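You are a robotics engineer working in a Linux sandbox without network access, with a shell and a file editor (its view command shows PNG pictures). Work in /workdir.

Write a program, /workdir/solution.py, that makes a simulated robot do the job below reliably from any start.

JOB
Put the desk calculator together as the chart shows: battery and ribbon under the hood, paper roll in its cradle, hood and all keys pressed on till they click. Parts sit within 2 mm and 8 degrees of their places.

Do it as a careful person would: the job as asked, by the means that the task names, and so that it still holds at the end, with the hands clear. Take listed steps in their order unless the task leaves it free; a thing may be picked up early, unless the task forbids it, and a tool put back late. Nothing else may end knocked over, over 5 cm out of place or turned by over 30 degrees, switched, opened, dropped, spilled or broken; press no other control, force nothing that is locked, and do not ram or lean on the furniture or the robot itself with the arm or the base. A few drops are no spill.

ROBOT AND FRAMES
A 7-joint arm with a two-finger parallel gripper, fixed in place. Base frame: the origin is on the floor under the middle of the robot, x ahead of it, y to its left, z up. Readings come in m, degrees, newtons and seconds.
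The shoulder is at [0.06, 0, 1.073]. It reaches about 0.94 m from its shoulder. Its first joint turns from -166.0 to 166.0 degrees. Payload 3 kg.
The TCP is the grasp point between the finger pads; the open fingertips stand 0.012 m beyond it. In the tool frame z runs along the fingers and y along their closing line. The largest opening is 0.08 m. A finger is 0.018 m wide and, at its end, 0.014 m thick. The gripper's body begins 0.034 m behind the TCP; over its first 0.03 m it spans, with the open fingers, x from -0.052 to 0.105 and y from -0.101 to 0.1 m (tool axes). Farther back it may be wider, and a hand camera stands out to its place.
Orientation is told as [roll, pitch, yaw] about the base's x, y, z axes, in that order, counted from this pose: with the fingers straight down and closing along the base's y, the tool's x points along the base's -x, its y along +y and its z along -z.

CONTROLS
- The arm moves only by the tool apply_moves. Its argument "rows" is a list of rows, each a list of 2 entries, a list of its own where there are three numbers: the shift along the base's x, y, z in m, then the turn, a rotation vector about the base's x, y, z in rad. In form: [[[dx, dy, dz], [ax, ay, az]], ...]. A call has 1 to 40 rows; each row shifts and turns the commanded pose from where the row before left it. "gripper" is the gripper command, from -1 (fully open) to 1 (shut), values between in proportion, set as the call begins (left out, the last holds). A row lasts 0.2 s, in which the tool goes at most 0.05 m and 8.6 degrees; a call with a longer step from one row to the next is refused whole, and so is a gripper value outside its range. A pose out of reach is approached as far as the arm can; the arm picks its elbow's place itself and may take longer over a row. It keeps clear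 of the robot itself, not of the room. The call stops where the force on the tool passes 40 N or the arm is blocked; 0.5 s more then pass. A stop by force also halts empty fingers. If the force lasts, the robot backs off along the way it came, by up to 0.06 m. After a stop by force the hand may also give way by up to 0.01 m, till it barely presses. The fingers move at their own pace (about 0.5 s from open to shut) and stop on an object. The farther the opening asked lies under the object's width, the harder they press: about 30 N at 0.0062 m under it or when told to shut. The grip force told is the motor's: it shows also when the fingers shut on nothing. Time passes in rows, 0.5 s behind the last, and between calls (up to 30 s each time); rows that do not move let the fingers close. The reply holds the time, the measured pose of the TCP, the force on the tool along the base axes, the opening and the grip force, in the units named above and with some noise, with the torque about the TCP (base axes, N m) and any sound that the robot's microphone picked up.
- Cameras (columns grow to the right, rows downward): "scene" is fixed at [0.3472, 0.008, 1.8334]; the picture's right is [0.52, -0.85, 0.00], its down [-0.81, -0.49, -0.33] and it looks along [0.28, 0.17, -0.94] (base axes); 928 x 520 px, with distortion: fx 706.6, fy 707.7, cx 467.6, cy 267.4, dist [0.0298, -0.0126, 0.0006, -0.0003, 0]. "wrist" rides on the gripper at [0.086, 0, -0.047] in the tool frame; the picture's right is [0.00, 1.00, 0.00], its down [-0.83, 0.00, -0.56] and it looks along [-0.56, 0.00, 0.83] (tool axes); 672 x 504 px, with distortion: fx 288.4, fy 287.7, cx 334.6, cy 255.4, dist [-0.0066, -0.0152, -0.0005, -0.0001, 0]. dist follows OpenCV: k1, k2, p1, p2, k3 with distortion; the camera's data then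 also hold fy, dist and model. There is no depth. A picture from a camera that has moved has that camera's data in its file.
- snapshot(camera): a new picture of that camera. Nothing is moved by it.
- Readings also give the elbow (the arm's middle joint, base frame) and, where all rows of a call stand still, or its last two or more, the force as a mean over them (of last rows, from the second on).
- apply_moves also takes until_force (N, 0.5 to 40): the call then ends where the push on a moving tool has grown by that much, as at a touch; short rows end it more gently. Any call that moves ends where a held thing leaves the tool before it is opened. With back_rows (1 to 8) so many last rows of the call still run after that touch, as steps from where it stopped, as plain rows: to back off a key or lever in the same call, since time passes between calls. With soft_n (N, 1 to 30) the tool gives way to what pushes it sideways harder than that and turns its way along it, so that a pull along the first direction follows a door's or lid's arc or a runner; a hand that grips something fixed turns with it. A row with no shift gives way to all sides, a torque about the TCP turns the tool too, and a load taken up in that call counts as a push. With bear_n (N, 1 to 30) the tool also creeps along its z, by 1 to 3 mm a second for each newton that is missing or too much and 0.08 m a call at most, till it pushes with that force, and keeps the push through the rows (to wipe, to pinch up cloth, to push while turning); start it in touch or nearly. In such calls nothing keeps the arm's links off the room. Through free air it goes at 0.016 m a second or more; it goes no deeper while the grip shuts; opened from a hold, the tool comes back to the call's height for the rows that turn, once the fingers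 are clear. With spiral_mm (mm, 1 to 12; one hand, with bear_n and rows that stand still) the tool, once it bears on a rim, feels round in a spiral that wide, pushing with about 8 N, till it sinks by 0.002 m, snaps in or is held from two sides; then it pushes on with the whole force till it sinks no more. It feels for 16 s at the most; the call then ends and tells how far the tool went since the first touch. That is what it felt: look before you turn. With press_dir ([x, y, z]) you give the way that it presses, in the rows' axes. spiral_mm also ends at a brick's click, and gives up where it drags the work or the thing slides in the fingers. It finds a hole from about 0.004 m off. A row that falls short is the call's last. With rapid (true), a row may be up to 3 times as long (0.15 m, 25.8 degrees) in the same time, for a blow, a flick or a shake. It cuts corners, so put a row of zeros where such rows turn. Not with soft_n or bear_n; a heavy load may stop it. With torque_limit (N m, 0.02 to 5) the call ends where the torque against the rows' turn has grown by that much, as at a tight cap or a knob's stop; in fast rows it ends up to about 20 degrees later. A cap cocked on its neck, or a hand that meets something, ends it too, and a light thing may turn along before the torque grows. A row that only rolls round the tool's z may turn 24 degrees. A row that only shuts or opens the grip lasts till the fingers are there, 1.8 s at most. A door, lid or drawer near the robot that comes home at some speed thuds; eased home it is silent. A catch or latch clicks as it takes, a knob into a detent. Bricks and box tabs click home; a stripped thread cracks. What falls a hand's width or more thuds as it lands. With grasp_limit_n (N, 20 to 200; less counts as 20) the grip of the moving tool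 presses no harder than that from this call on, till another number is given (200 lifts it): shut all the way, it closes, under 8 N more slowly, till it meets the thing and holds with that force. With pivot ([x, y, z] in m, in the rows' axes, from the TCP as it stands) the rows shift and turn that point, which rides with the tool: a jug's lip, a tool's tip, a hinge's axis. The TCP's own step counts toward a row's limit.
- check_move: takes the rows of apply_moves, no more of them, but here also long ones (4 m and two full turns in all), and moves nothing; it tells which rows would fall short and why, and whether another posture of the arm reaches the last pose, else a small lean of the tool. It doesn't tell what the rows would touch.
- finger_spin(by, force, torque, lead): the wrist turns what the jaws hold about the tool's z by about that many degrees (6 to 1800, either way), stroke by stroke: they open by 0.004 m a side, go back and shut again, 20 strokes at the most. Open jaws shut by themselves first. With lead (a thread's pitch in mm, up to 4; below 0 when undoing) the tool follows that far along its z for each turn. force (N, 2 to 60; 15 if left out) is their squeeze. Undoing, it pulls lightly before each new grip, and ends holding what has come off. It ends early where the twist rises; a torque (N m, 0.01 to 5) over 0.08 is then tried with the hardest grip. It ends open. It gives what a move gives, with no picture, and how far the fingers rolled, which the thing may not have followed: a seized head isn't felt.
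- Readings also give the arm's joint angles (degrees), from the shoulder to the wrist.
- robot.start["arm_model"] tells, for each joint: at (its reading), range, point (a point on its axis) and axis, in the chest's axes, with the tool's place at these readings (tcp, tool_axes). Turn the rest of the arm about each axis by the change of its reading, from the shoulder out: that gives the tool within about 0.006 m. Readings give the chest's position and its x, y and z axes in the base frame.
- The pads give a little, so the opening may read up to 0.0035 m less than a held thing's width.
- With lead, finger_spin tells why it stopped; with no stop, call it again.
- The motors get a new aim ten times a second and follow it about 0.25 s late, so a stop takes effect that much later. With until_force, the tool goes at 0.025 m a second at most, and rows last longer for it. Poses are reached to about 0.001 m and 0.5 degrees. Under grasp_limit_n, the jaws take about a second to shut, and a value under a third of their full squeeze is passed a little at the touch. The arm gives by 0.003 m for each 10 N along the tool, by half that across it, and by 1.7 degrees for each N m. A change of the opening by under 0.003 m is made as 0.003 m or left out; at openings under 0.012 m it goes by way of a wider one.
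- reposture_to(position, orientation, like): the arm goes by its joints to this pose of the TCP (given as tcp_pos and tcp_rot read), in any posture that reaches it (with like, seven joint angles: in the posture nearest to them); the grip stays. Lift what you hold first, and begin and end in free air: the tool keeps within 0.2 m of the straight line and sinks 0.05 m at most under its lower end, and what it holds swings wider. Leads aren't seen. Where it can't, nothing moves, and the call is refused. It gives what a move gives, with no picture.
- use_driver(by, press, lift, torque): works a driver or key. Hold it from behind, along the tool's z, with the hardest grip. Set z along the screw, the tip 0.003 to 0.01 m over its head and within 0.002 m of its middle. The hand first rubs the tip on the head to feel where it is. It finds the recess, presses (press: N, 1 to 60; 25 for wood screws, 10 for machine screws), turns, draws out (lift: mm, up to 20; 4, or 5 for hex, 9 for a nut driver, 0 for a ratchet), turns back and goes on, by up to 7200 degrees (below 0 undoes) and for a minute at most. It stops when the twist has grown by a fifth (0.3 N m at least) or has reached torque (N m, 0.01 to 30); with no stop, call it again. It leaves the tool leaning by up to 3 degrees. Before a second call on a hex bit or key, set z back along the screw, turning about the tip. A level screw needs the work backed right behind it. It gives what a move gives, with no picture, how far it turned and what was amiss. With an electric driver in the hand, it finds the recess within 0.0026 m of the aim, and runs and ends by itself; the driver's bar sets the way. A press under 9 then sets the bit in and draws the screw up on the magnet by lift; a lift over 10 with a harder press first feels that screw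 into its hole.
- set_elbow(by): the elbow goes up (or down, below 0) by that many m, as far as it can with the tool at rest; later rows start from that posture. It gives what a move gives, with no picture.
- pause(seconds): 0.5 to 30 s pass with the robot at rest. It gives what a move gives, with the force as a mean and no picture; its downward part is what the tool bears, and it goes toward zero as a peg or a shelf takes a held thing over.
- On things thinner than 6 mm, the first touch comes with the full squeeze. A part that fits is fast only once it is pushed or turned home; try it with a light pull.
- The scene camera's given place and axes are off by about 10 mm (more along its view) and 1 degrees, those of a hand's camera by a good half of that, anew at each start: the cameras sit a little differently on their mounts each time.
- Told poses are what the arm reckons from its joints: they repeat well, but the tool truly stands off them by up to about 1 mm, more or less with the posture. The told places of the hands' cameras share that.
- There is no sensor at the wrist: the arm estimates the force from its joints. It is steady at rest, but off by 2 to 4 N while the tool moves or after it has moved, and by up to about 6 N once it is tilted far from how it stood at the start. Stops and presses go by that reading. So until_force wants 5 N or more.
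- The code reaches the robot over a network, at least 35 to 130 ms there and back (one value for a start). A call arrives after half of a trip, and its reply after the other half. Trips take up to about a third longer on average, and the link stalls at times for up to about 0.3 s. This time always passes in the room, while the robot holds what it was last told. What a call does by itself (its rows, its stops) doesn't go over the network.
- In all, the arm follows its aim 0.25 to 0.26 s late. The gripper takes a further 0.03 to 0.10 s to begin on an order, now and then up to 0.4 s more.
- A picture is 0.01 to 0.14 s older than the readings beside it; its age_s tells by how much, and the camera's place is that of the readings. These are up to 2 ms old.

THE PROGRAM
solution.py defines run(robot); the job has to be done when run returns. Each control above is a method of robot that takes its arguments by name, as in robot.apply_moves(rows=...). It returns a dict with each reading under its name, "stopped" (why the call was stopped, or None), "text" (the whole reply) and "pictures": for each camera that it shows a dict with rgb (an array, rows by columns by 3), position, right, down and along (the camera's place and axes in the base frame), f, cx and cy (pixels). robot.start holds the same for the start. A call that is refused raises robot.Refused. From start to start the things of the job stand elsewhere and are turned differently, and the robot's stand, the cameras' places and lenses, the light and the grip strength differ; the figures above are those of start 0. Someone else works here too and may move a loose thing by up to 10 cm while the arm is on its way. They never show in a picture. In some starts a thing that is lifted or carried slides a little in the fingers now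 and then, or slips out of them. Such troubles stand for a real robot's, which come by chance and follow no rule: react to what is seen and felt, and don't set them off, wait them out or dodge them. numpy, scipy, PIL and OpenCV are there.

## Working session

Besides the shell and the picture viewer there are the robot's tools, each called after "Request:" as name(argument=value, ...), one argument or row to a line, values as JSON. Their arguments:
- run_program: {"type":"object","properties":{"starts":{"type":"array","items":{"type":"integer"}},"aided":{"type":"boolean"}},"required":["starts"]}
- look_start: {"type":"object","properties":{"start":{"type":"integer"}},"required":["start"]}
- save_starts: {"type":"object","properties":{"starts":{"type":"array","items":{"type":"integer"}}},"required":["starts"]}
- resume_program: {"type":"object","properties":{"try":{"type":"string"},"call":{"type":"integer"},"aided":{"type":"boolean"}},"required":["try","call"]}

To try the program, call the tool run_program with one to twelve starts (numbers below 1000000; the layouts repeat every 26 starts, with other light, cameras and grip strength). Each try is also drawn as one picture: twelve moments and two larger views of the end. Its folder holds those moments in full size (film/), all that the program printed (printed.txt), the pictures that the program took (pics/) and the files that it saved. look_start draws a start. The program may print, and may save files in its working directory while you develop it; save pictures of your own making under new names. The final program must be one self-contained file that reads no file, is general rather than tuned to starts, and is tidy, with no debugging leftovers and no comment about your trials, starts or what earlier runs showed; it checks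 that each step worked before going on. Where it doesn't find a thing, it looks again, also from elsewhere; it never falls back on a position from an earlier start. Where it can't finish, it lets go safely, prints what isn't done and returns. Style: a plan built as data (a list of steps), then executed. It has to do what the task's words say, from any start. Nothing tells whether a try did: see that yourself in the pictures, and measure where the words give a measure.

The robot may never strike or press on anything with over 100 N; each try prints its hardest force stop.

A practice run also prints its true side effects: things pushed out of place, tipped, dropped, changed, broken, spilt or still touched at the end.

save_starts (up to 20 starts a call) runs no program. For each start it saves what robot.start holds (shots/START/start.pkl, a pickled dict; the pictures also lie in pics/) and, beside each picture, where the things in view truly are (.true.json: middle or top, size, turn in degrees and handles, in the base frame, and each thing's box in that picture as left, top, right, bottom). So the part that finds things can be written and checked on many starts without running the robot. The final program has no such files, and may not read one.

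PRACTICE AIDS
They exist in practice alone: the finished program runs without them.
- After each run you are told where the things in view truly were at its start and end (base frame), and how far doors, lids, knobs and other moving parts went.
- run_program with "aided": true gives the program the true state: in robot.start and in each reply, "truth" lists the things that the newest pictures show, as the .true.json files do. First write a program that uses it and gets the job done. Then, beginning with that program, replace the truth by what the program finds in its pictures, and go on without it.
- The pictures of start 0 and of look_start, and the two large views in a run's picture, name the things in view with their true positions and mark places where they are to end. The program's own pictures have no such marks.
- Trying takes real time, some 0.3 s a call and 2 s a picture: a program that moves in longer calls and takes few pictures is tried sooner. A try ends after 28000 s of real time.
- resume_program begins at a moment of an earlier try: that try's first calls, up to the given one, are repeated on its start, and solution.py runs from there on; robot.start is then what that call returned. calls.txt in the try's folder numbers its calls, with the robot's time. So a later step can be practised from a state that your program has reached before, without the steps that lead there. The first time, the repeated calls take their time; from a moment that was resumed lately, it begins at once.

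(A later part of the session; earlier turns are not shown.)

```bash
cd /workdir; ls; wc -l src/*; cat mk.sh; cat src/00_head.py src/10_geometry.py src/25_parts.py
```

```text
__pycache__
dev
mk.sh
pics
runs
shots
solution.py
src
start0
   16 src/00_head.py
   97 src/10_geometry.py
   40 src/20_models.py
  148 src/25_parts.py
  140 src/30_picture.py
  119 src/35_edges.py
  121 src/40_sight.py
   96 src/45_strays.py
  185 src/50_arm.py
  275 src/60_desk.py
  428 src/70_job.py
   56 src/80_plan.py
 1721 total
#!/bin/sh
cd /workdir; cat src/*.py > solution.py; for f in "$@"; do cat $f >> solution.py; done; python3 -m py_compile solution.py
"""Put the desk calculator together as its chart shows."""

from collections import Counter
from dataclasses import dataclass
from functools import lru_cache
from itertools import islice, product

import cv2
import numpy as np
from numpy.linalg import inv
from scipy.interpolate import CubicSpline
from scipy.ndimage import maximum_filter1d
from scipy.optimize import least_squares, minimize
from scipy.spatial import ConvexHull, Delaunay, cKDTree
from scipy.spatial.transform import Rotation
from scipy.special import ndtr

# ---------------------------------------------------------------- geometry

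MM = 0.001
UP = np.array([0.0, 0.0, 1.0])


def pose(x=0.0, y=0.0, z=0.0, yaw=0.0, pitch=0.0, roll=0.0):
    """A 4 x 4 transform; the angles are in degrees."""
    result = np.eye(4)
    result[:3, :3] = Rotation.from_euler("xyz", [roll, pitch, yaw], degrees=True).as_matrix()
    result[:3, 3] = x, y, z
    return result


def twist(step):
    """The transform of a shift (m) and a rotation vector (rad)."""
    result = np.eye(4)
    result[:3, :3] = cv2.Rodrigues(np.array(step[3:], float))[0]
    result[:3, 3] = step[:3]
    return result


def untwist(transform):
    return np.r_[transform[:3, 3], Rotation.from_matrix(transform[:3, :3]).as_rotvec()]


def carry(transform, points):
    return np.asarray(points) @ transform[:3, :3].T + transform[:3, 3]


def raised(transform, height):
    result = transform.copy()
    result[2, 3] += height
    return result


def yaw_of(transform):
    return np.degrees(np.arctan2(-transform[0, 1], transform[1, 1]))


def tilt_of(transform):
    return np.degrees(np.arccos(np.clip(transform[2, 2], -1, 1)))


def apart(a, b):
    """The level distance between two poses."""
    return np.linalg.norm(a[:2, 3] - b[:2, 3])


def tilt_and_turn(a, b):
    """The angle between two poses, in degrees."""
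    return np.degrees(np.linalg.norm(untwist(inv(a) @ b)[3:]))


def unit(vectors):
    return vectors / (np.linalg.norm(vectors, axis=-1, keepdims=True) + 1e-12)


def normalised(values):
    return unit(values - values.mean(-1, keepdims=True))


def grid(*axes):
    return np.stack(np.meshgrid(*axes, indexing="ij"), -1).reshape(-1, len(axes))


class Box:
    """A box between two corners (mm) in a frame."""

    def __init__(self, low, high, frame=np.eye(4)):
        self.low, self.high, self.frame = np.array(low) * MM, np.array(high) * MM, frame

    def at(self, frame):
        return Box(self.low / MM, self.high / MM, frame @ self.frame)

    def corners(self, inset=0.0):
        return carry(self.frame, grid(*zip(self.low + inset, self.high - inset)))

    def points(self, spacing):
        counts = np.ceil((self.high - self.low) / spacing).astype(int) + 1
        points = grid(*map(np.linspace, self.low, self.high, counts))
        return carry(self.frame, points[((points == self.low) | (points == self.high)).any(1)])

    def distance(self, points):
        """How far points lie outside the box; below zero inside."""
        local = carry(inv(self.frame), points)
        over = np.maximum(self.low - local, local - self.high)
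        return np.linalg.norm(np.maximum(over, 0), axis=-1) + np.minimum(over.max(-1), 0)

    def hides(self, eye, points, margin=0.0):
        """Which points the box covers when they are seen from the eye."""
        start = carry(inv(self.frame), eye)
        way = carry(inv(self.frame), points) - start + 1e-12
        a, b = (self.low - margin - start) / way, (self.high + margin - start) / way
        enter, leave = np.minimum(a, b).max(-1), np.maximum(a, b).min(-1)
        return (enter < leave) & (enter < 1) & (leave > 0)

# ---------------------------------------------------------------- the parts (mm)

# Print as strokes: (contrast, width, "x,y x,y ... | ...") through points about the part's middle.
PRINT = {
    "7": [(-1, 1.6, "-2.6,5 2.5,4.9 | 2.4,4.2 -0.1,-0.2 -1.2,-3.7")],
    "8": [(-1, 1.5, "-0.1,5.1 2.2,4.2 2,2 -0.1,0.9 -2,2.2 -2,4.1 -0.1,5.1 | 0,0.9 1.9,0.2 2.6,-2.4 -0.1,-3.7 -2.5,-2.1 -1.7,0.2 0,0.9")],
    "9": [(-1, 1.4, "-0.1,5 2,4 2.2,1.3 0.1,0.1 -2.1,0.9 -2.1,3.9 -0.1,5 | 2.7,2.6 2.3,-1.9 -0.1,-3.6 -2.3,-2.7 | -2.2,-6 2.3,-5.9")],
    "C": [(1, 2.1, "3.5,3.4 0.9,4.8 -3.1,3.2 -3,-2.2 1.1,-3.8 3.6,-2.1")],
    "4": [(-1, 1.4, "1.6,4.8 1.6,-3.8 | 0.8,4.8 -3.2,-1 | -3.2,-1.6 3.1,-1.8")],
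    "5": [(-1, 1.5, "2,4.9 -2.2,4.6 | -2.1,4.7 -2.3,0.8 | -2.3,0.8 1.6,0.9 2.5,-2.3 -0.1,-3.9 -2.4,-2.8")],
    "6": [(-1, 1.4, "0.4,1 2.1,0.2 2.4,-2.4 0.5,-3.9 -2,-2.9 -1.9,0 0.4,1 | -2.7,-1.1 -2.1,3.1 0.1,4.8 2.1,3.9 | -2.6,-6.2 2.6,-6.2")],
    "ST": [(1, 1.4, "-1.2,3.4 -4.1,4.1 -5.8,2.3 -3.4,0.9 -0.8,-0.6 -2.6,-2.7 -6,-1.7 | 1.3,3.9 6.5,3.9 | 3.8,3.9 3.8,-2.6")],
    "1": [(-1, 1.6, "0.2,4.7 0.2,-3.8 | 0,4.8 -2.3,3.9 | -2.3,-3.9 2.5,-3.9")],
    "2": [(-1, 1.5, "-2.7,3.7 0,5 2.1,2.7 -0.5,-0.6 -2.8,-3 | -2.9,-3.6 2.3,-3.7")],
    "3": [(-1, 1.5, "-2.4,3.6 -0.5,4.7 2.3,3.5 0.6,0.3 | 0,0.6 2.6,-1.6 0.4,-4 -2.6,-2.6")],
    "ADD": [(1, 1.1, "-6.4,-0.9 -5.1,2.6 | -4.7,2.5 -3.3,-1 | -6,0.1 -3.8,-0.1 | -1.6,2.6 -1.7,-1.1 | -1.6,2.6 0.9,2.1 1.3,-0.4 -1.8,-1.1 | 3.2,2.5 3.1,-1 | 3.2,2.6 5.8,2 6,-0.5 3,-1")],
    "0": [(-1, 1.6, "0.1,4.9 2.3,3.1 2.1,-2 0.3,-3.7 -1.9,-2.4 -2.3,2.8 0.1,4.9")],
    "00": [(1, 1.6, "-3.6,4.3 -1.8,3 -1.7,-1.6 -3.6,-3.2 -5.7,-1.6 -5.6,3.1 -3.6,4.3 | 3.6,4.3 5.4,3.1 5.5,-1.6 3.6,-3.2 1.5,-1.6 1.7,3.1 3.6,4.3")],
    "battery": [(-1, 1.8, "-5.3,5.7 -3.3,4.3 -3.3,1.7 -5.2,0.4 -7.8,1 -8.1,4.5 -5.3,5.7 | -2.8,2.9 -3.2,-2 -5.8,-3.8 -8.1,-2.8 | 0.4,5.7 3.8,-3.6 | 8,5.6 4.7,-3.6"),
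                (-1, 11, "-14,18 14,18"), (-0.3, 2.6, "-9.3,-12.1 9.3,-12.1")],
    "ribbon": [(0.16, 16, "0,1 0.1,1"), (0.4, 4.6, "0,1 0.1,1"), (1, 3.5, "-10.7,16.25 10.7,16.25"), (1, 3.5, "-10.7,19.75 10.7,19.75"), (0.2, 4, "-10,-15.5 10,-15.5")],
    "hood": [(1, 54, "0,-34 0,34")],
    "roll": [(1, 50, "-7,0 7,0")],
}


def drawn(strokes, points, blur):
    """The shade of a print at points of its face."""
    flat, shade = points[:, :2] / MM, np.zeros(len(points))
    for contrast, width, paths in strokes:
        distance = np.full(len(points), np.inf)
        for path in paths.split("|"):
            knots = np.array([knot.split(",") for knot in path.split()], float)
            ends = "periodic" if (knots[0] == knots[-1]).all() else "natural"
            curve = CubicSpline(np.linspace(0, 1, len(knots)), knots, bc_type=ends)(np.linspace(0, 1, 80))
            distance = np.minimum(distance, cKDTree(curve).query(flat)[0])
        shade += contrast * (ndtr((width / 2 - distance) / blur) - ndtr((-width / 2 - distance) / blur))
    return shade


DISC = grid(np.arange(-8, 9), np.arange(-8, 9), [0])
DISC = DISC[np.linalg.norm(DISC, axis=1) < 8.3]
TURNS = np.arange(0, 360, 10)
# The turns that lay a part on each of its faces: upright, on a side, upside down.
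FACES = [pose(), pose(roll=90), pose(roll=-90), pose(pitch=90), pose(pitch=-90), pose(roll=180)]


def face_of(frame):
    """The face that a part in this pose lies on."""
    return int(np.argmax([face[2, :3] @ frame[2, :3] for face in FACES]))


class Part:
    """A part; its frame lies in the middle of its underside, and has the calculator's axes when it is seated."""
    printed = True
    tint = (0.2, 0.5, 0.3)    # the mix of red, green and blue that shows its print best, also under glare
    rounding = 1.5 * MM
    coarseness = 1.0          # mm between the points of the disc that it is recognised by
    turns = (0, 180)          # turns that leave its outline as it is
    slips = ()                # by how much a fit of its outline is apt to be off
    depths = (9 * MM, 9 * MM)  # how far the fingers reach down its sides, closing along its y and along its x
    closings = (90,)          # the hand's turns from which it can be seated
    entry = 8 * MM            # height over its seat from which it is guided
    rest = 0.0                # height at which it lies before it is pressed
    let_go = 2 * MM           # greatest height at which it may be let go
    play = 2 * MM             # how far it may slide in the fingers and still be seated
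    clicks = False
    firmness = 10.0           # N
    plainness = 0.66          # the share of its outline that shows in any surroundings

    def __init__(self, name, size, seat):
        self.name, self.size, self.seat = name, np.array(size) * MM, pose(*np.array(seat) * MM)
        self.height, self.middle = self.size[2], pose(z=self.size[2] / 2)
        self.box = Box((-size[0] / 2, -size[1] / 2, 0), (size[0] / 2, size[1] / 2, size[2]))
        self.skin = self.box.points(4 * MM)
        self.hull = self.corners()
        self.face = self.print_points()
        self.shades = drawn(PRINT[name], self.face, 0.6)
        disc = DISC * self.coarseness * MM
        self.templates = normalised(np.float32([drawn(PRINT[name], carry(pose(yaw=-turn), disc), 0.8 * self.coarseness)
                                                for turn in TURNS]))

    def corners(self):
        return self.box.corners(self.rounding)

    def print_points(self):
        x, y = self.size[:2] / 2 - 2 * MM
        return grid(np.linspace(-x, x, 19), np.linspace(-y, y, 31), [self.height])

    def lying_on(self, face):
        """The part's pose when it lies on that face over the origin, and its size along the axes then."""
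        size = np.abs(FACES[face][:3, :3]) @ self.size
        return pose(z=size[2] / 2) @ FACES[face] @ inv(self.middle), size


class Battery(Part):
    tint, coarseness = (0.3, 0.7, -0.9), 1.3


class Ribbon(Part):
    tint, coarseness = (0.56, -0.85, 0.59), 1.3


class Key(Part):
    depths = (5 * MM, 5 * MM)
    closings = (0, 90)
    entry, rest, let_go = 9 * MM, 1 * MM, 7 * MM
    clicks, firmness = True, 36.0

    def __init__(self, name, x, y, wide=18.7, long=18.7):
        super().__init__(name, (wide, long, 14.1), (x, y, 41))
        if wide == long:
            self.turns = (0, 90, 180, 270)

    def print_points(self):
        axis = np.linspace(-7.2, 7.2, 19) * MM
        return grid(axis, axis, [self.height])


class Hood(Part):
    printed, coarseness = False, 9.0
    slips = (pose(y=-9 * MM), pose(y=9 * MM))
    depths = (14 * MM, 14 * MM)
    rest, let_go = 1 * MM, 4 * MM
    clicks, firmness, plainness = True, 36.0, 0.53


class Roll(Part):
    printed, coarseness, rounding = False, 5.5, 0.0
    slips = (pose(yaw=45), pose(yaw=90), pose(yaw=135))
    depths = (28 * MM, 16 * MM)
    entry, let_go, play, firmness = 17 * MM, 4 * MM, 3 * MM, 0.0

    def corners(self):
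        length, radius = self.size[:2] / 2
        return np.array([(end, radius * np.cos(angle), radius * (1 + np.sin(angle)))
                         for end in (-length, length) for angle in np.radians(np.arange(0, 360, 10))])


# In the chart's order; the keys so that nearly each one has room for the fingers on two opposite sides.
PARTS = [Battery("battery", (26.4, 44.7, 17.9), (65, -66.7, 36.2)),
         Ribbon("ribbon", (29.4, 43.2, 17.9), (65, -13, 36.2)),
         Hood("hood", (50.7, 114.3, 26.7), (65, -40, 36)),
         Roll("roll", (57, 45, 45), (65, 66, 39.5)),
         Key("1", -81, -53), Key("2", -53, -53), Key("0", -67, -81, wide=46.7), Key("ADD", 3, -67, long=46.7),
         Key("00", -25, -81), Key("C", 3, 3), Key("9", -25, 3), Key("ST", 3, -25), Key("7", -81, 3),
         Key("8", -53, 3), Key("4", -81, -25), Key("6", -25, -25), Key("3", -25, -53), Key("5", -53, -25)]
```

```bash
cd /workdir; cat src/50_arm.py src/60_desk.py
```

```text
# ---------------------------------------------------------------- the arm

ROW_DECIMALS = 4  # the robot takes a row no finer than this


class Trouble(Exception):
    """A step did not go as planned."""


class Missing(Trouble):
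    """A part is nowhere to be seen."""


def hand_at(point, yaw, pitch=0.0):
    """A tool pose with the fingers down, then leant about their closing line."""
    return pose(*point, yaw, pitch) @ FINGERS_DOWN


def lean_of(tool):
    """The rotation vector that tips the fingers from straight down to where they point."""
    return unit(np.cross(-UP, tool[:3, 2])) * np.arccos(np.clip(-tool[2, 2], -1, 1))


def heading(tool):
    return yaw_of(twist(np.r_[0, 0, 0, -lean_of(tool)]) @ tool)


def wrist_turn(tool):
    """The tool's heading counted from the arm's own direction, within the last joint's sweep."""
    return (heading(tool) - azimuth(tool[:3, 3]) + 135) % 360 - 135


def reachable(tool):
    """Whether the arm gets to a pose with its elbow up, its wrist bent down and travel left in its last joint."""
    flange, fingers = carry(tool, [0, 0, -HAND_LENGTH]) - SHOULDER, tool[:3, 2]
    forearm = flange * [1, 1, 0]
    for _ in range(3):
        outward = unit(forearm - fingers * (forearm @ fingers))
        wrist = flange - WRIST_OFFSET * outward
        span, ahead = np.linalg.norm(wrist), unit(wrist * [1, 1, 0])
        droop = np.arccos(min((span ** 2 + FOREARM ** 2 - UPPER_ARM ** 2) / (2 * span * FOREARM), 1))
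        slope = np.arcsin(wrist[2] / span) - droop - FOREARM_KINK
        forearm = ahead * np.cos(slope) + UP * np.sin(slope)
    bend = fingers @ (ahead * np.sin(slope) - UP * np.cos(slope))
    last_joint = (np.degrees(np.arctan2(-outward @ tool[:3, 1], -outward @ tool[:3, 0])) + 135) % 360 - 135
    return (0.22 < span < 0.712 and bend > 0.4 * abs(fingers @ np.cross(UP, ahead)) + 0.03
            and all(-105 < turn < 195 for turn in (last_joint, wrist_turn(tool))))


def way(start, goal, stride=0.04):
    """Tool poses on the straight line to the goal, turning the way that the wrist allows."""
    swing = (azimuth(goal[:3, 3]) - azimuth(start[:3, 3]) + 180) % 360 - 180
    turn = wrist_turn(goal) - wrist_turn(start) + swing
    first, last = np.r_[start[:3, 3], lean_of(start)], np.r_[goal[:3, 3], lean_of(goal)]
    shift, tip = np.linalg.norm((last - first).reshape(2, 3), axis=1)
    count = int(max(shift / stride, np.hypot(turn, np.degrees(tip)) / 7.5)) + 1
    return [twist(first + (last - first) * s) @ hand_at((0, 0, 0), heading(start) + turn * s)
            for s in np.arange(1, count + 1) / count]


class Arm:
    """The robot's controls, in terms of tool poses; aim is the pose that the robot was last told.

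    A touch shifts the robot's aim; doubt weighs what is not known of it against the scatter of a reached pose.
    """

    def __init__(self, robot):
        self.robot, self.state, self.mount, self.clicked = robot, robot.start, np.eye(4), False
        self.aim, self.doubt = self.tool, 1.0

    @property
    def tool(self):
        result = pose(*self.state["tcp_pos"])
        result[:3, :3] = Rotation.from_euler("xyz", self.state["tcp_rot"], degrees=True).as_matrix()
        return result @ FINGERS_DOWN

    @property
    def opening(self):
        return self.state["width"]

    @property
    def force(self):
        return np.array(self.state.get("mean force", self.state["force"]))

    def follow(self, path, opening=None, **options):
        """One call of the robot, with a row for each pose; gives why it was stopped, if it was."""
        rows, told = [], self.aim
        for there in path:
            shift = np.round(there[:3, 3] - told[:3, 3], ROW_DECIMALS)
            turn = np.round(Rotation.from_matrix(there[:3, :3] @ told[:3, :3].T).as_rotvec(), ROW_DECIMALS)
            rows.append([shift.tolist(), turn.tolist()])
            told = pose(*shift + told[:3, 3]) @ twist(np.r_[0, 0, 0, turn]) @ pose(*-told[:3, 3]) @ told
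        if opening is not None:
            options["gripper"] = float(np.clip(1 - 2 * opening / FULL_OPENING, -1, 1))
        try:
            self.state = self.robot.apply_moves(rows=rows, **options)
        except self.robot.Refused as refusal:
            raise Trouble(f"a move was refused: {refusal}")
        self.clicked |= any(sound in str(self.state.get("heard", "")) for sound in ("snap", "click"))
        stopped = self.state["stopped"]
        if not stopped:
            self.aim = told
        elif "row's line" in stopped:
            nearest = min(path, key=lambda there: np.linalg.norm(there[:3, 3] - self.tool[:3, 3]))
            self.aim, self.doubt = raised(nearest, self.tool[2, 3] - nearest[2, 3]), 2.0
        else:
            self.aim, self.doubt = self.tool, 1.0
        return stopped

    def path(self, goals, stride):
        poses = [self.aim]
        for goal in goals:
            if np.abs(goal - poses[-1]).max() > 1e-4:
                poses += way(poses[-1], goal, stride)
        return poses[1:] or poses

    def move(self, *goals, opening=None, stride=0.04, settle=1):
        """Go through the poses in free air and come to rest."""
        start, path = self.aim, self.path(goals, stride)
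        for _ in range(3):
            self.pass_through(path + path[-1:] * settle, opening)
            if np.linalg.norm(self.force) > 14:
                self.pass_through(self.path([start, *path][::-1][:4], stride))
                raise Trouble("the hand met something")
            error = untwist(inv(self.aim) @ self.tool)
            miss = np.linalg.norm(error[:3])
            if miss < 2.5 * MM:
                self.doubt /= 1 + self.doubt
                self.aim = self.aim @ twist(self.doubt * error)
                return
            self.pass_through([self.aim] * 2)
            self.aim, self.doubt = self.tool, 1.0
            if miss > 12 * MM:
                break
            path = self.path(goals[-1:], stride)
        raise Trouble("the arm fell short of a pose")

    def pass_through(self, path, opening=None):
        for first in range(0, len(path), 40):
            stopped = self.follow(path[first:first + 40], opening)
            if stopped:
                raise Trouble(f"a move was stopped: {stopped}")

    def feel(self, goal, force=7.0, stride=3 * MM):
        """Go gently to the pose, or till something is touched; gives the height that is left."""
        path = self.path([goal], stride)[:39]
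        self.follow(path + path[-1:], until_force=force)
        return self.tool[2, 3] - goal[2, 3]

    def feel_round(self):
        """Bear lightly on what is touched and circle till the held thing sinks in."""
        self.follow([self.aim] * 3, bear_n=6, spiral_mm=3)
        self.aim, self.doubt = self.tool, 1.0

    def bear_down(self, depth, side_force):
        """Push on by so much, yielding to what pushes the tool sideways."""
        path = self.path([pose(*side_force * 0.1 * MM, -depth) @ self.aim], 1.1 * MM)
        return self.follow(path + path[-1:] * 2)

    @property
    def askew(self):
        """Whether the elbow has wandered so far sideways that joints may run out of travel."""
        return abs(self.state["joint angles"][2]) > 30

    def straighten(self):
        """Bring the elbow back over the shoulder, with the tool ending where it is."""
        like = [azimuth(self.aim[:3, 3]), 10, 0, self.state["joint angles"][3], 0, 55, -wrist_turn(self.aim)]
        try:
            self.state = self.robot.reposture_to(position=self.state["tcp_pos"], orientation=self.state["tcp_rot"],
                                                 like=[float(angle) for angle in like])
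        except self.robot.Refused as refusal:
            raise Trouble(f"a change of posture was refused: {refusal}")
        self.aim, self.doubt = self.tool, 1.0

    def set_opening(self, opening):
        self.follow([self.aim], opening)

    def look(self):
        data = self.robot.snapshot(camera="wrist")["pictures"]["wrist"]
        hand = finger_boxes(self.opening + 1 * MM) + HAND_BODY[:1]
        return Picture(data, self.mount, [box.at(self.tool) for box in hand])

    def overview(self):
        return Picture(self.robot.snapshot(camera="scene")["pictures"]["scene"])

# ---------------------------------------------------------------- what is where, and how the hand fits in

GOOD_SCORE = 0.66
BODY_POINTS = np.concatenate([box.points(12 * MM) for box in HAND_BODY])


@lru_cache(maxsize=None)
def hand_points(opening_mm):
    return np.concatenate([BODY_POINTS] + [box.points(5 * MM) for box in finger_boxes(opening_mm * MM)])


def hand(tool, opening):
    """Points on the surface of the hand."""
    return carry(tool, hand_points(round(opening / MM)))


@dataclass
class Grip:
    """The tool's pose in a part's frame; a square grip leaves the part as it lay.

    Any grip serves to "move" the part, some also to "tip" it towards upright or to "seat" it.
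    """
    tool: np.ndarray
    side: int
    depth: float
    cost: float
    square: bool
    purpose: str = "move"

    def width(self, part):
        points = carry(inv(self.tool), part.skin)
        return 2 * np.abs(points[(np.abs(points[:, 0]) < 11 * MM) & (points[:, 2] < FINGERTIP), 1]).max()


@lru_cache(maxsize=None)
def grips_of(part, face):
    """All the ways to take a part that lies on this face, the plainest first."""
    grips, (lying, size) = [], part.lying_on(face)
    for side, skew, pitch, roll, slide in product((0, 90, 180, 270), (0, -15, 15, -30, 30, 45),
                                                  (0, -10, 10, -20, 20, -25, 25, -30, 30, -35, 35, -40, 40, -45, 45),
                                                  (0, -10, 10, -18, 18), (0, -1, 1)):
        axis = side // 90 % 2
        depth, length, across = min(0.45 * size[2], 16 * MM) if face else part.depths[axis], size[axis], size[1 - axis]
        if across < FULL_OPENING - 10 * MM:
            tool = (inv(lying) @ pose(yaw=side) @ pose(slide * 0.25 * length, 0, size[2] - depth / 2, skew, pitch, roll)
                    @ FINGERS_DOWN @ pose(z=depth / 2 - FINGERTIP))
            cost = abs(pitch) + 1.5 * abs(skew) + 3 * abs(roll) + 25 * abs(slide) + across / (8 * MM)
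            grip = Grip(tool, side, depth, cost, skew == roll == 0)
            if grip.square and face:
                held, rest = next(ways_down(part, tool, across + 12 * MM), (lying, lying))
                if tilt_of(rest) < tilt_of(lying) - 45:
                    grip.purpose, grip.cost = "tip", cost + 1.2 * tilt_and_turn(held, rest)
            elif grip.square and side % 180 in part.closings:
                grip.purpose = "seat"
            grips.append(grip)
    return sorted(grips, key=lambda grip: grip.cost)


@lru_cache(maxsize=None)
def attitudes(part):
    """Poses over the origin in which a part can be let go, each with the one that it falls to; the most upright first."""
    found = []
    for faces in ((0,), (1, 2, 3, 4), (5,)):
        for lean, face, axis in product(sorted(range(-50, 51, 5), key=abs), faces, (0, 1)):
            rest, size = part.lying_on(face)
            if (lean or axis) and abs(lean) < max(np.degrees(np.arctan2(size[axis], size[2])) - 15, 1):
                held = (pose(roll=lean) if axis else pose(pitch=lean)) @ rest
                found.append((raised(held, -carry(held, part.box.corners())[:, 2].min()), rest))
    return found


def ways_down(part, tool_on_part, opening):
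    """The attitudes of a held part in which the opened hand stays over the desk."""
    return ((held, rest) for held, rest in attitudes(part)
            if (held @ tool_on_part)[2, 2] < -0.6 and hand(held @ tool_on_part, opening)[:, 2].min() > 1 * MM)


def nearest(boxes, points):
    return np.min([box.distance(points) for box in boxes], 0)


class Desk:
    """The places of the calculator, the chart and the parts."""

    def __init__(self):
        self.calculator = self.chart = self.strewn = None
        self.lying, self.seated = {}, []
        self.setbacks = Counter()  # how often a part could not be taken from a side

    @property
    def level(self):
        return self.calculator[2, 3]

    def seat(self, part):
        return self.calculator @ part.seat

    def fitted(self):
        """The seated parts, in the calculator's frame."""
        return [part.box.at(part.seat) for part in self.seated]

    def fixtures(self):
        return [box.at(self.calculator) for box in (DECK, *DISPLAY, *self.fitted())] + [CHART.at(self.chart)]

    def holders(self):
        return [BAY.at(self.calculator), CRADLE.at(self.calculator)]

    def solids(self, without=None):
        return self.fixtures() + [part.box.at(frame) for part, frame in self.lying.items() if part is not without]

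    def things(self, without=None):
        return self.solids(without) + self.holders()

    def stems(self):
        bare = [part for part in PARTS if isinstance(part, Key) and part not in self.seated]
        return [box.at(self.seat(key)) for key in bare for box in STEM]

    def clearance(self, points, without=None):
        """How far the points stay from everything that stands on the desk, up to 3 cm."""
        least, low, high = 0.03, points.min(0), points.max(0)
        for box in self.things(without) + self.stems() + [CHART_BERTH.at(self.chart)]:
            corners = box.corners()
            if (corners.min(0) < high + least).all() and (corners.max(0) > low - least).all():
                near = points[points[:, 2] < corners[:, 2].max() + least]
                least = min(least, box.distance(near).min(initial=least))
        return least

    def notice(self, pictures, sought=None):
        """Update the loose parts from pictures, beginning with the one that is sought; gives those that were seen."""
        loose, covers = [part for part in PARTS if part not in self.seated], self.fixtures() + self.holders()
        proposals = [sighting for picture in pictures for sighting in propose(picture, loose, covers, self.level)]
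        if sought in self.lying:
            proposals.append(Sighting(sought, self.lying[sought], 1.0))
        seen, tried = {}, []
        for guess in sorted(proposals, key=lambda sighting: -sighting.score):
            taken = any(part.box.at(found.frame).distance(raised(guess.frame, 5 * MM)[:3, 3]) < 5 * MM
                        for part, found in seen.items())
            before = [frame for part, frame in tried if part is guess.part]
            if (guess.score < 0.72 or guess.part in seen or taken or len(before) >= 2 + len(pictures) // 3 + 2 * (guess.part is sought)
                    or any(apart(frame, guess.frame) < 4 * MM for frame in before)):
                continue
            tried.append((guess.part, guess.frame))
            found = examine(pictures, guess.part, guess.frame, covers)
            if found.part in loose and found.score > (seen[found.part].score if found.part in seen else GOOD_SCORE):
                seen[found.part] = found
        for part, found in seen.items():
            self.record(part, found.frame)
        return seen

    def resting_places(self, part, spots, height, slack):
        """Where the middle of a part that stands so high may be: on the desk, or within slack of what can bear it."""
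        covered = spots[nearest(self.solids(part), spots) < slack]
        middles = np.concatenate([spots] + [covered + UP * floor for floor in np.arange(3.5, 68, 3) * MM]) + UP * height / 2
        room = nearest(self.solids(part), middles)
        support = np.min([room, nearest(self.stems() + self.holders(), middles)], 0)
        borne = (support < height / 2 + slack) | (np.arange(len(middles)) < len(spots))
        return middles[borne & (room > part.size.min() / 2 - 2.5 * MM)]

    def hunt(self, pictures, part, middle, reach, slack=4 * MM):
        """Search round a point for a part by its outline alone, however it lies; gives sightings, the best first."""
        axis = np.arange(-reach, reach, max(2.5 * MM, part.size.min() / 7))
        spots, covers = grid(middle[0] + axis, middle[1] + axis, [self.level]), self.things(part)
        guesses = sweep(pictures, part, lambda height: self.resting_places(part, spots, height, slack), covers)
        fits = [fit_anyhow(pictures, part, guess.frame, covers) for guess in guesses]
        found = []
        for fit in sorted(fits, key=lambda sighting: -sighting.score):
            if self.has_room(part, fit.frame) and \
                    all(apart(fit.frame @ part.middle, other.frame @ part.middle) > 10 * MM for other in found):
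                found.append(fit)
        return found

    def has_room(self, part, frame):
        points = carry(frame, part.skin if part.rounding else part.hull)
        return min(points[:, 2].min() - self.level, nearest(self.solids(part), points).min()) > -3 * MM

    def is_plain(self, frame):
        """Whether a part in this pose lies upright on the desk."""
        return tilt_of(frame) < 7 and abs(frame[2, 3] - self.level) < 3 * MM

    def record(self, part, frame):
        """Note where a part lies, and forget whatever was thought to lie there."""
        box = part.box.at(frame)
        self.lying = {other: place for other, place in self.lying.items()
                      if box.distance(raised(place, 5 * MM)[:3, 3]) > 2 * MM}
        self.lying[part] = frame

    def settle(self, part, planned, tolerance):
        """Whether a part still lies as was planned for; one without print is counted the same way round."""
        if not part.printed:
            self.lying[part] = min((self.lying[part] @ pose(yaw=turn) for turn in part.turns),
                                   key=lambda frame: tilt_and_turn(frame, planned))
        return apart(self.lying[part], planned) < tolerance and tilt_and_turn(self.lying[part], planned) < 8

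    def release_pose(self, part, tool_on_part, width):
        """The lowest pose of the tool over the seat at which the fingers can open, if there is one."""
        for turn in (0,) if part.printed else part.turns:
            tool = self.seat(part) @ pose(yaw=turn) @ tool_on_part
            if reachable(tool) and reachable(raised(tool, 0.04)):
                for height in np.arange(part.rest, part.let_go - 0.4 * MM, 0.5 * MM):
                    if self.clearance(hand(raised(tool, height), width + 6 * MM), part) > 0.6 * MM:
                        return raised(tool, height)
        return None

    def opening_for(self, part, frame, grip):
        """The opening with which the fingers pass the part and its neighbours, and the room that is left."""
        tool, width = frame @ grip.tool, grip.width(part)
        for opening in (width + 12 * MM, width + 6 * MM):
            points = hand(tool, opening)
            if opening > FULL_OPENING or points[:, 2].min() < self.level + 2 * MM:
                continue
            room = self.clearance(points, part)
            if (room > (opening - width) / 3 or opening < width + 7 * MM) and \
                    part.box.at(frame).distance(carry(tool, BODY_POINTS)).min() > 2 * MM:
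                return opening, room
        return None, -1.0

    def choose_grip(self, part, frame, purpose):
        """The plainest grip for a purpose that the arm reaches and that touches nothing else, with its opening."""
        best, best_cost = None, np.inf
        for grip in grips_of(part, face_of(frame)):
            if grip.cost >= best_cost:
                break
            tool = frame @ grip.tool
            if purpose not in ("move", grip.purpose) or not (reachable(tool) and reachable(raised(tool, 0.05))):
                continue
            opening, room = self.opening_for(part, frame, grip)
            if room < 1 * MM:
                continue
            cost = grip.cost + 4 * max(0, 5 - room / MM) + 25 * self.setbacks[part, grip.side]
            if purpose == "seat":
                release = self.release_pose(part, grip.tool, grip.width(part))
                if release is None:
                    continue
                cost += (release[2, 3] - (self.seat(part) @ grip.tool)[2, 3]) / MM
            if cost < best_cost:
                best, best_cost = (grip, opening), cost
        return best

    def free_place(self, part, tool, tool_on_part, opening):
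        """A pose among the strewn parts in which to let go of the held part, and the one that it then comes to."""
        corners = self.strewn.points
        spots = grid(*[np.arange(low, high, 0.015) for low, high in zip(corners.min(0), corners.max(0))])
        spots = spots[self.strewn.find_simplex(spots) >= 0]
        room = nearest(self.things(part), np.c_[spots, np.full(len(spots), self.level + 5 * MM)])
        far = np.linalg.norm(spots - SHOULDER[:2], axis=1)
        cost = np.linalg.norm(spots - tool[:2, 3], axis=1) + 4 * np.maximum(far - 0.74, 0) \
            + 6 * np.maximum(part.size[:2].max() / 2 + 0.03 - room, 0)
        for held, rest in islice(ways_down(part, tool_on_part, opening), 8):
            fallback = None
            for spot, turn in product(spots[np.argsort(cost)[:120]], (0, 30, -30, 60, -60, 90, -90, 135, -135, 180)):
                site = pose(*spot, self.level, heading(tool) - heading(held @ tool_on_part) + turn)
                goal = site @ held @ tool_on_part
                if reachable(goal) and reachable(raised(goal, 0.05)) and \
                        self.clearance(np.r_[hand(goal, opening), carry(site @ held, part.skin)], part) > 6 * MM:
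                    fallback = fallback or (site @ held, site @ rest)
                    if self.choose_grip(part, site @ rest, "tip" if face_of(rest) else "seat"):
                        return site @ held, site @ rest
            if fallback:
                return fallback
        raise Trouble(f"there is no room to put down the {part.name}")

    def route(self, start, goal, points, stride, without=None):
        """Poses from start to goal in one arch, as low as lets given points of the hand and its load pass everything."""
        line = way(start, goal, stride)
        lowest = []
        for tool in line[:-1]:
            lift = max(0, self.level + 10 * MM - carry(tool, points)[:, 2].min())
            while lift < 0.25 and self.clearance(carry(raised(tool, lift), points), without) < 9 * MM:
                lift += 6 * MM
            lowest.append(tool[2, 3] + lift if lift else self.level)
        line = [start, *line]
        heights = maximum_filter1d(np.r_[self.level, lowest, self.level], 3)
        heights = np.maximum(heights, [tool[2, 3] for tool in line])
        heights = np.minimum(np.maximum.accumulate(heights), np.maximum.accumulate(heights[::-1])[::-1])
        return [raised(tool, height - tool[2, 3]) for tool, height in zip(line, heights)] + [goal]
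```

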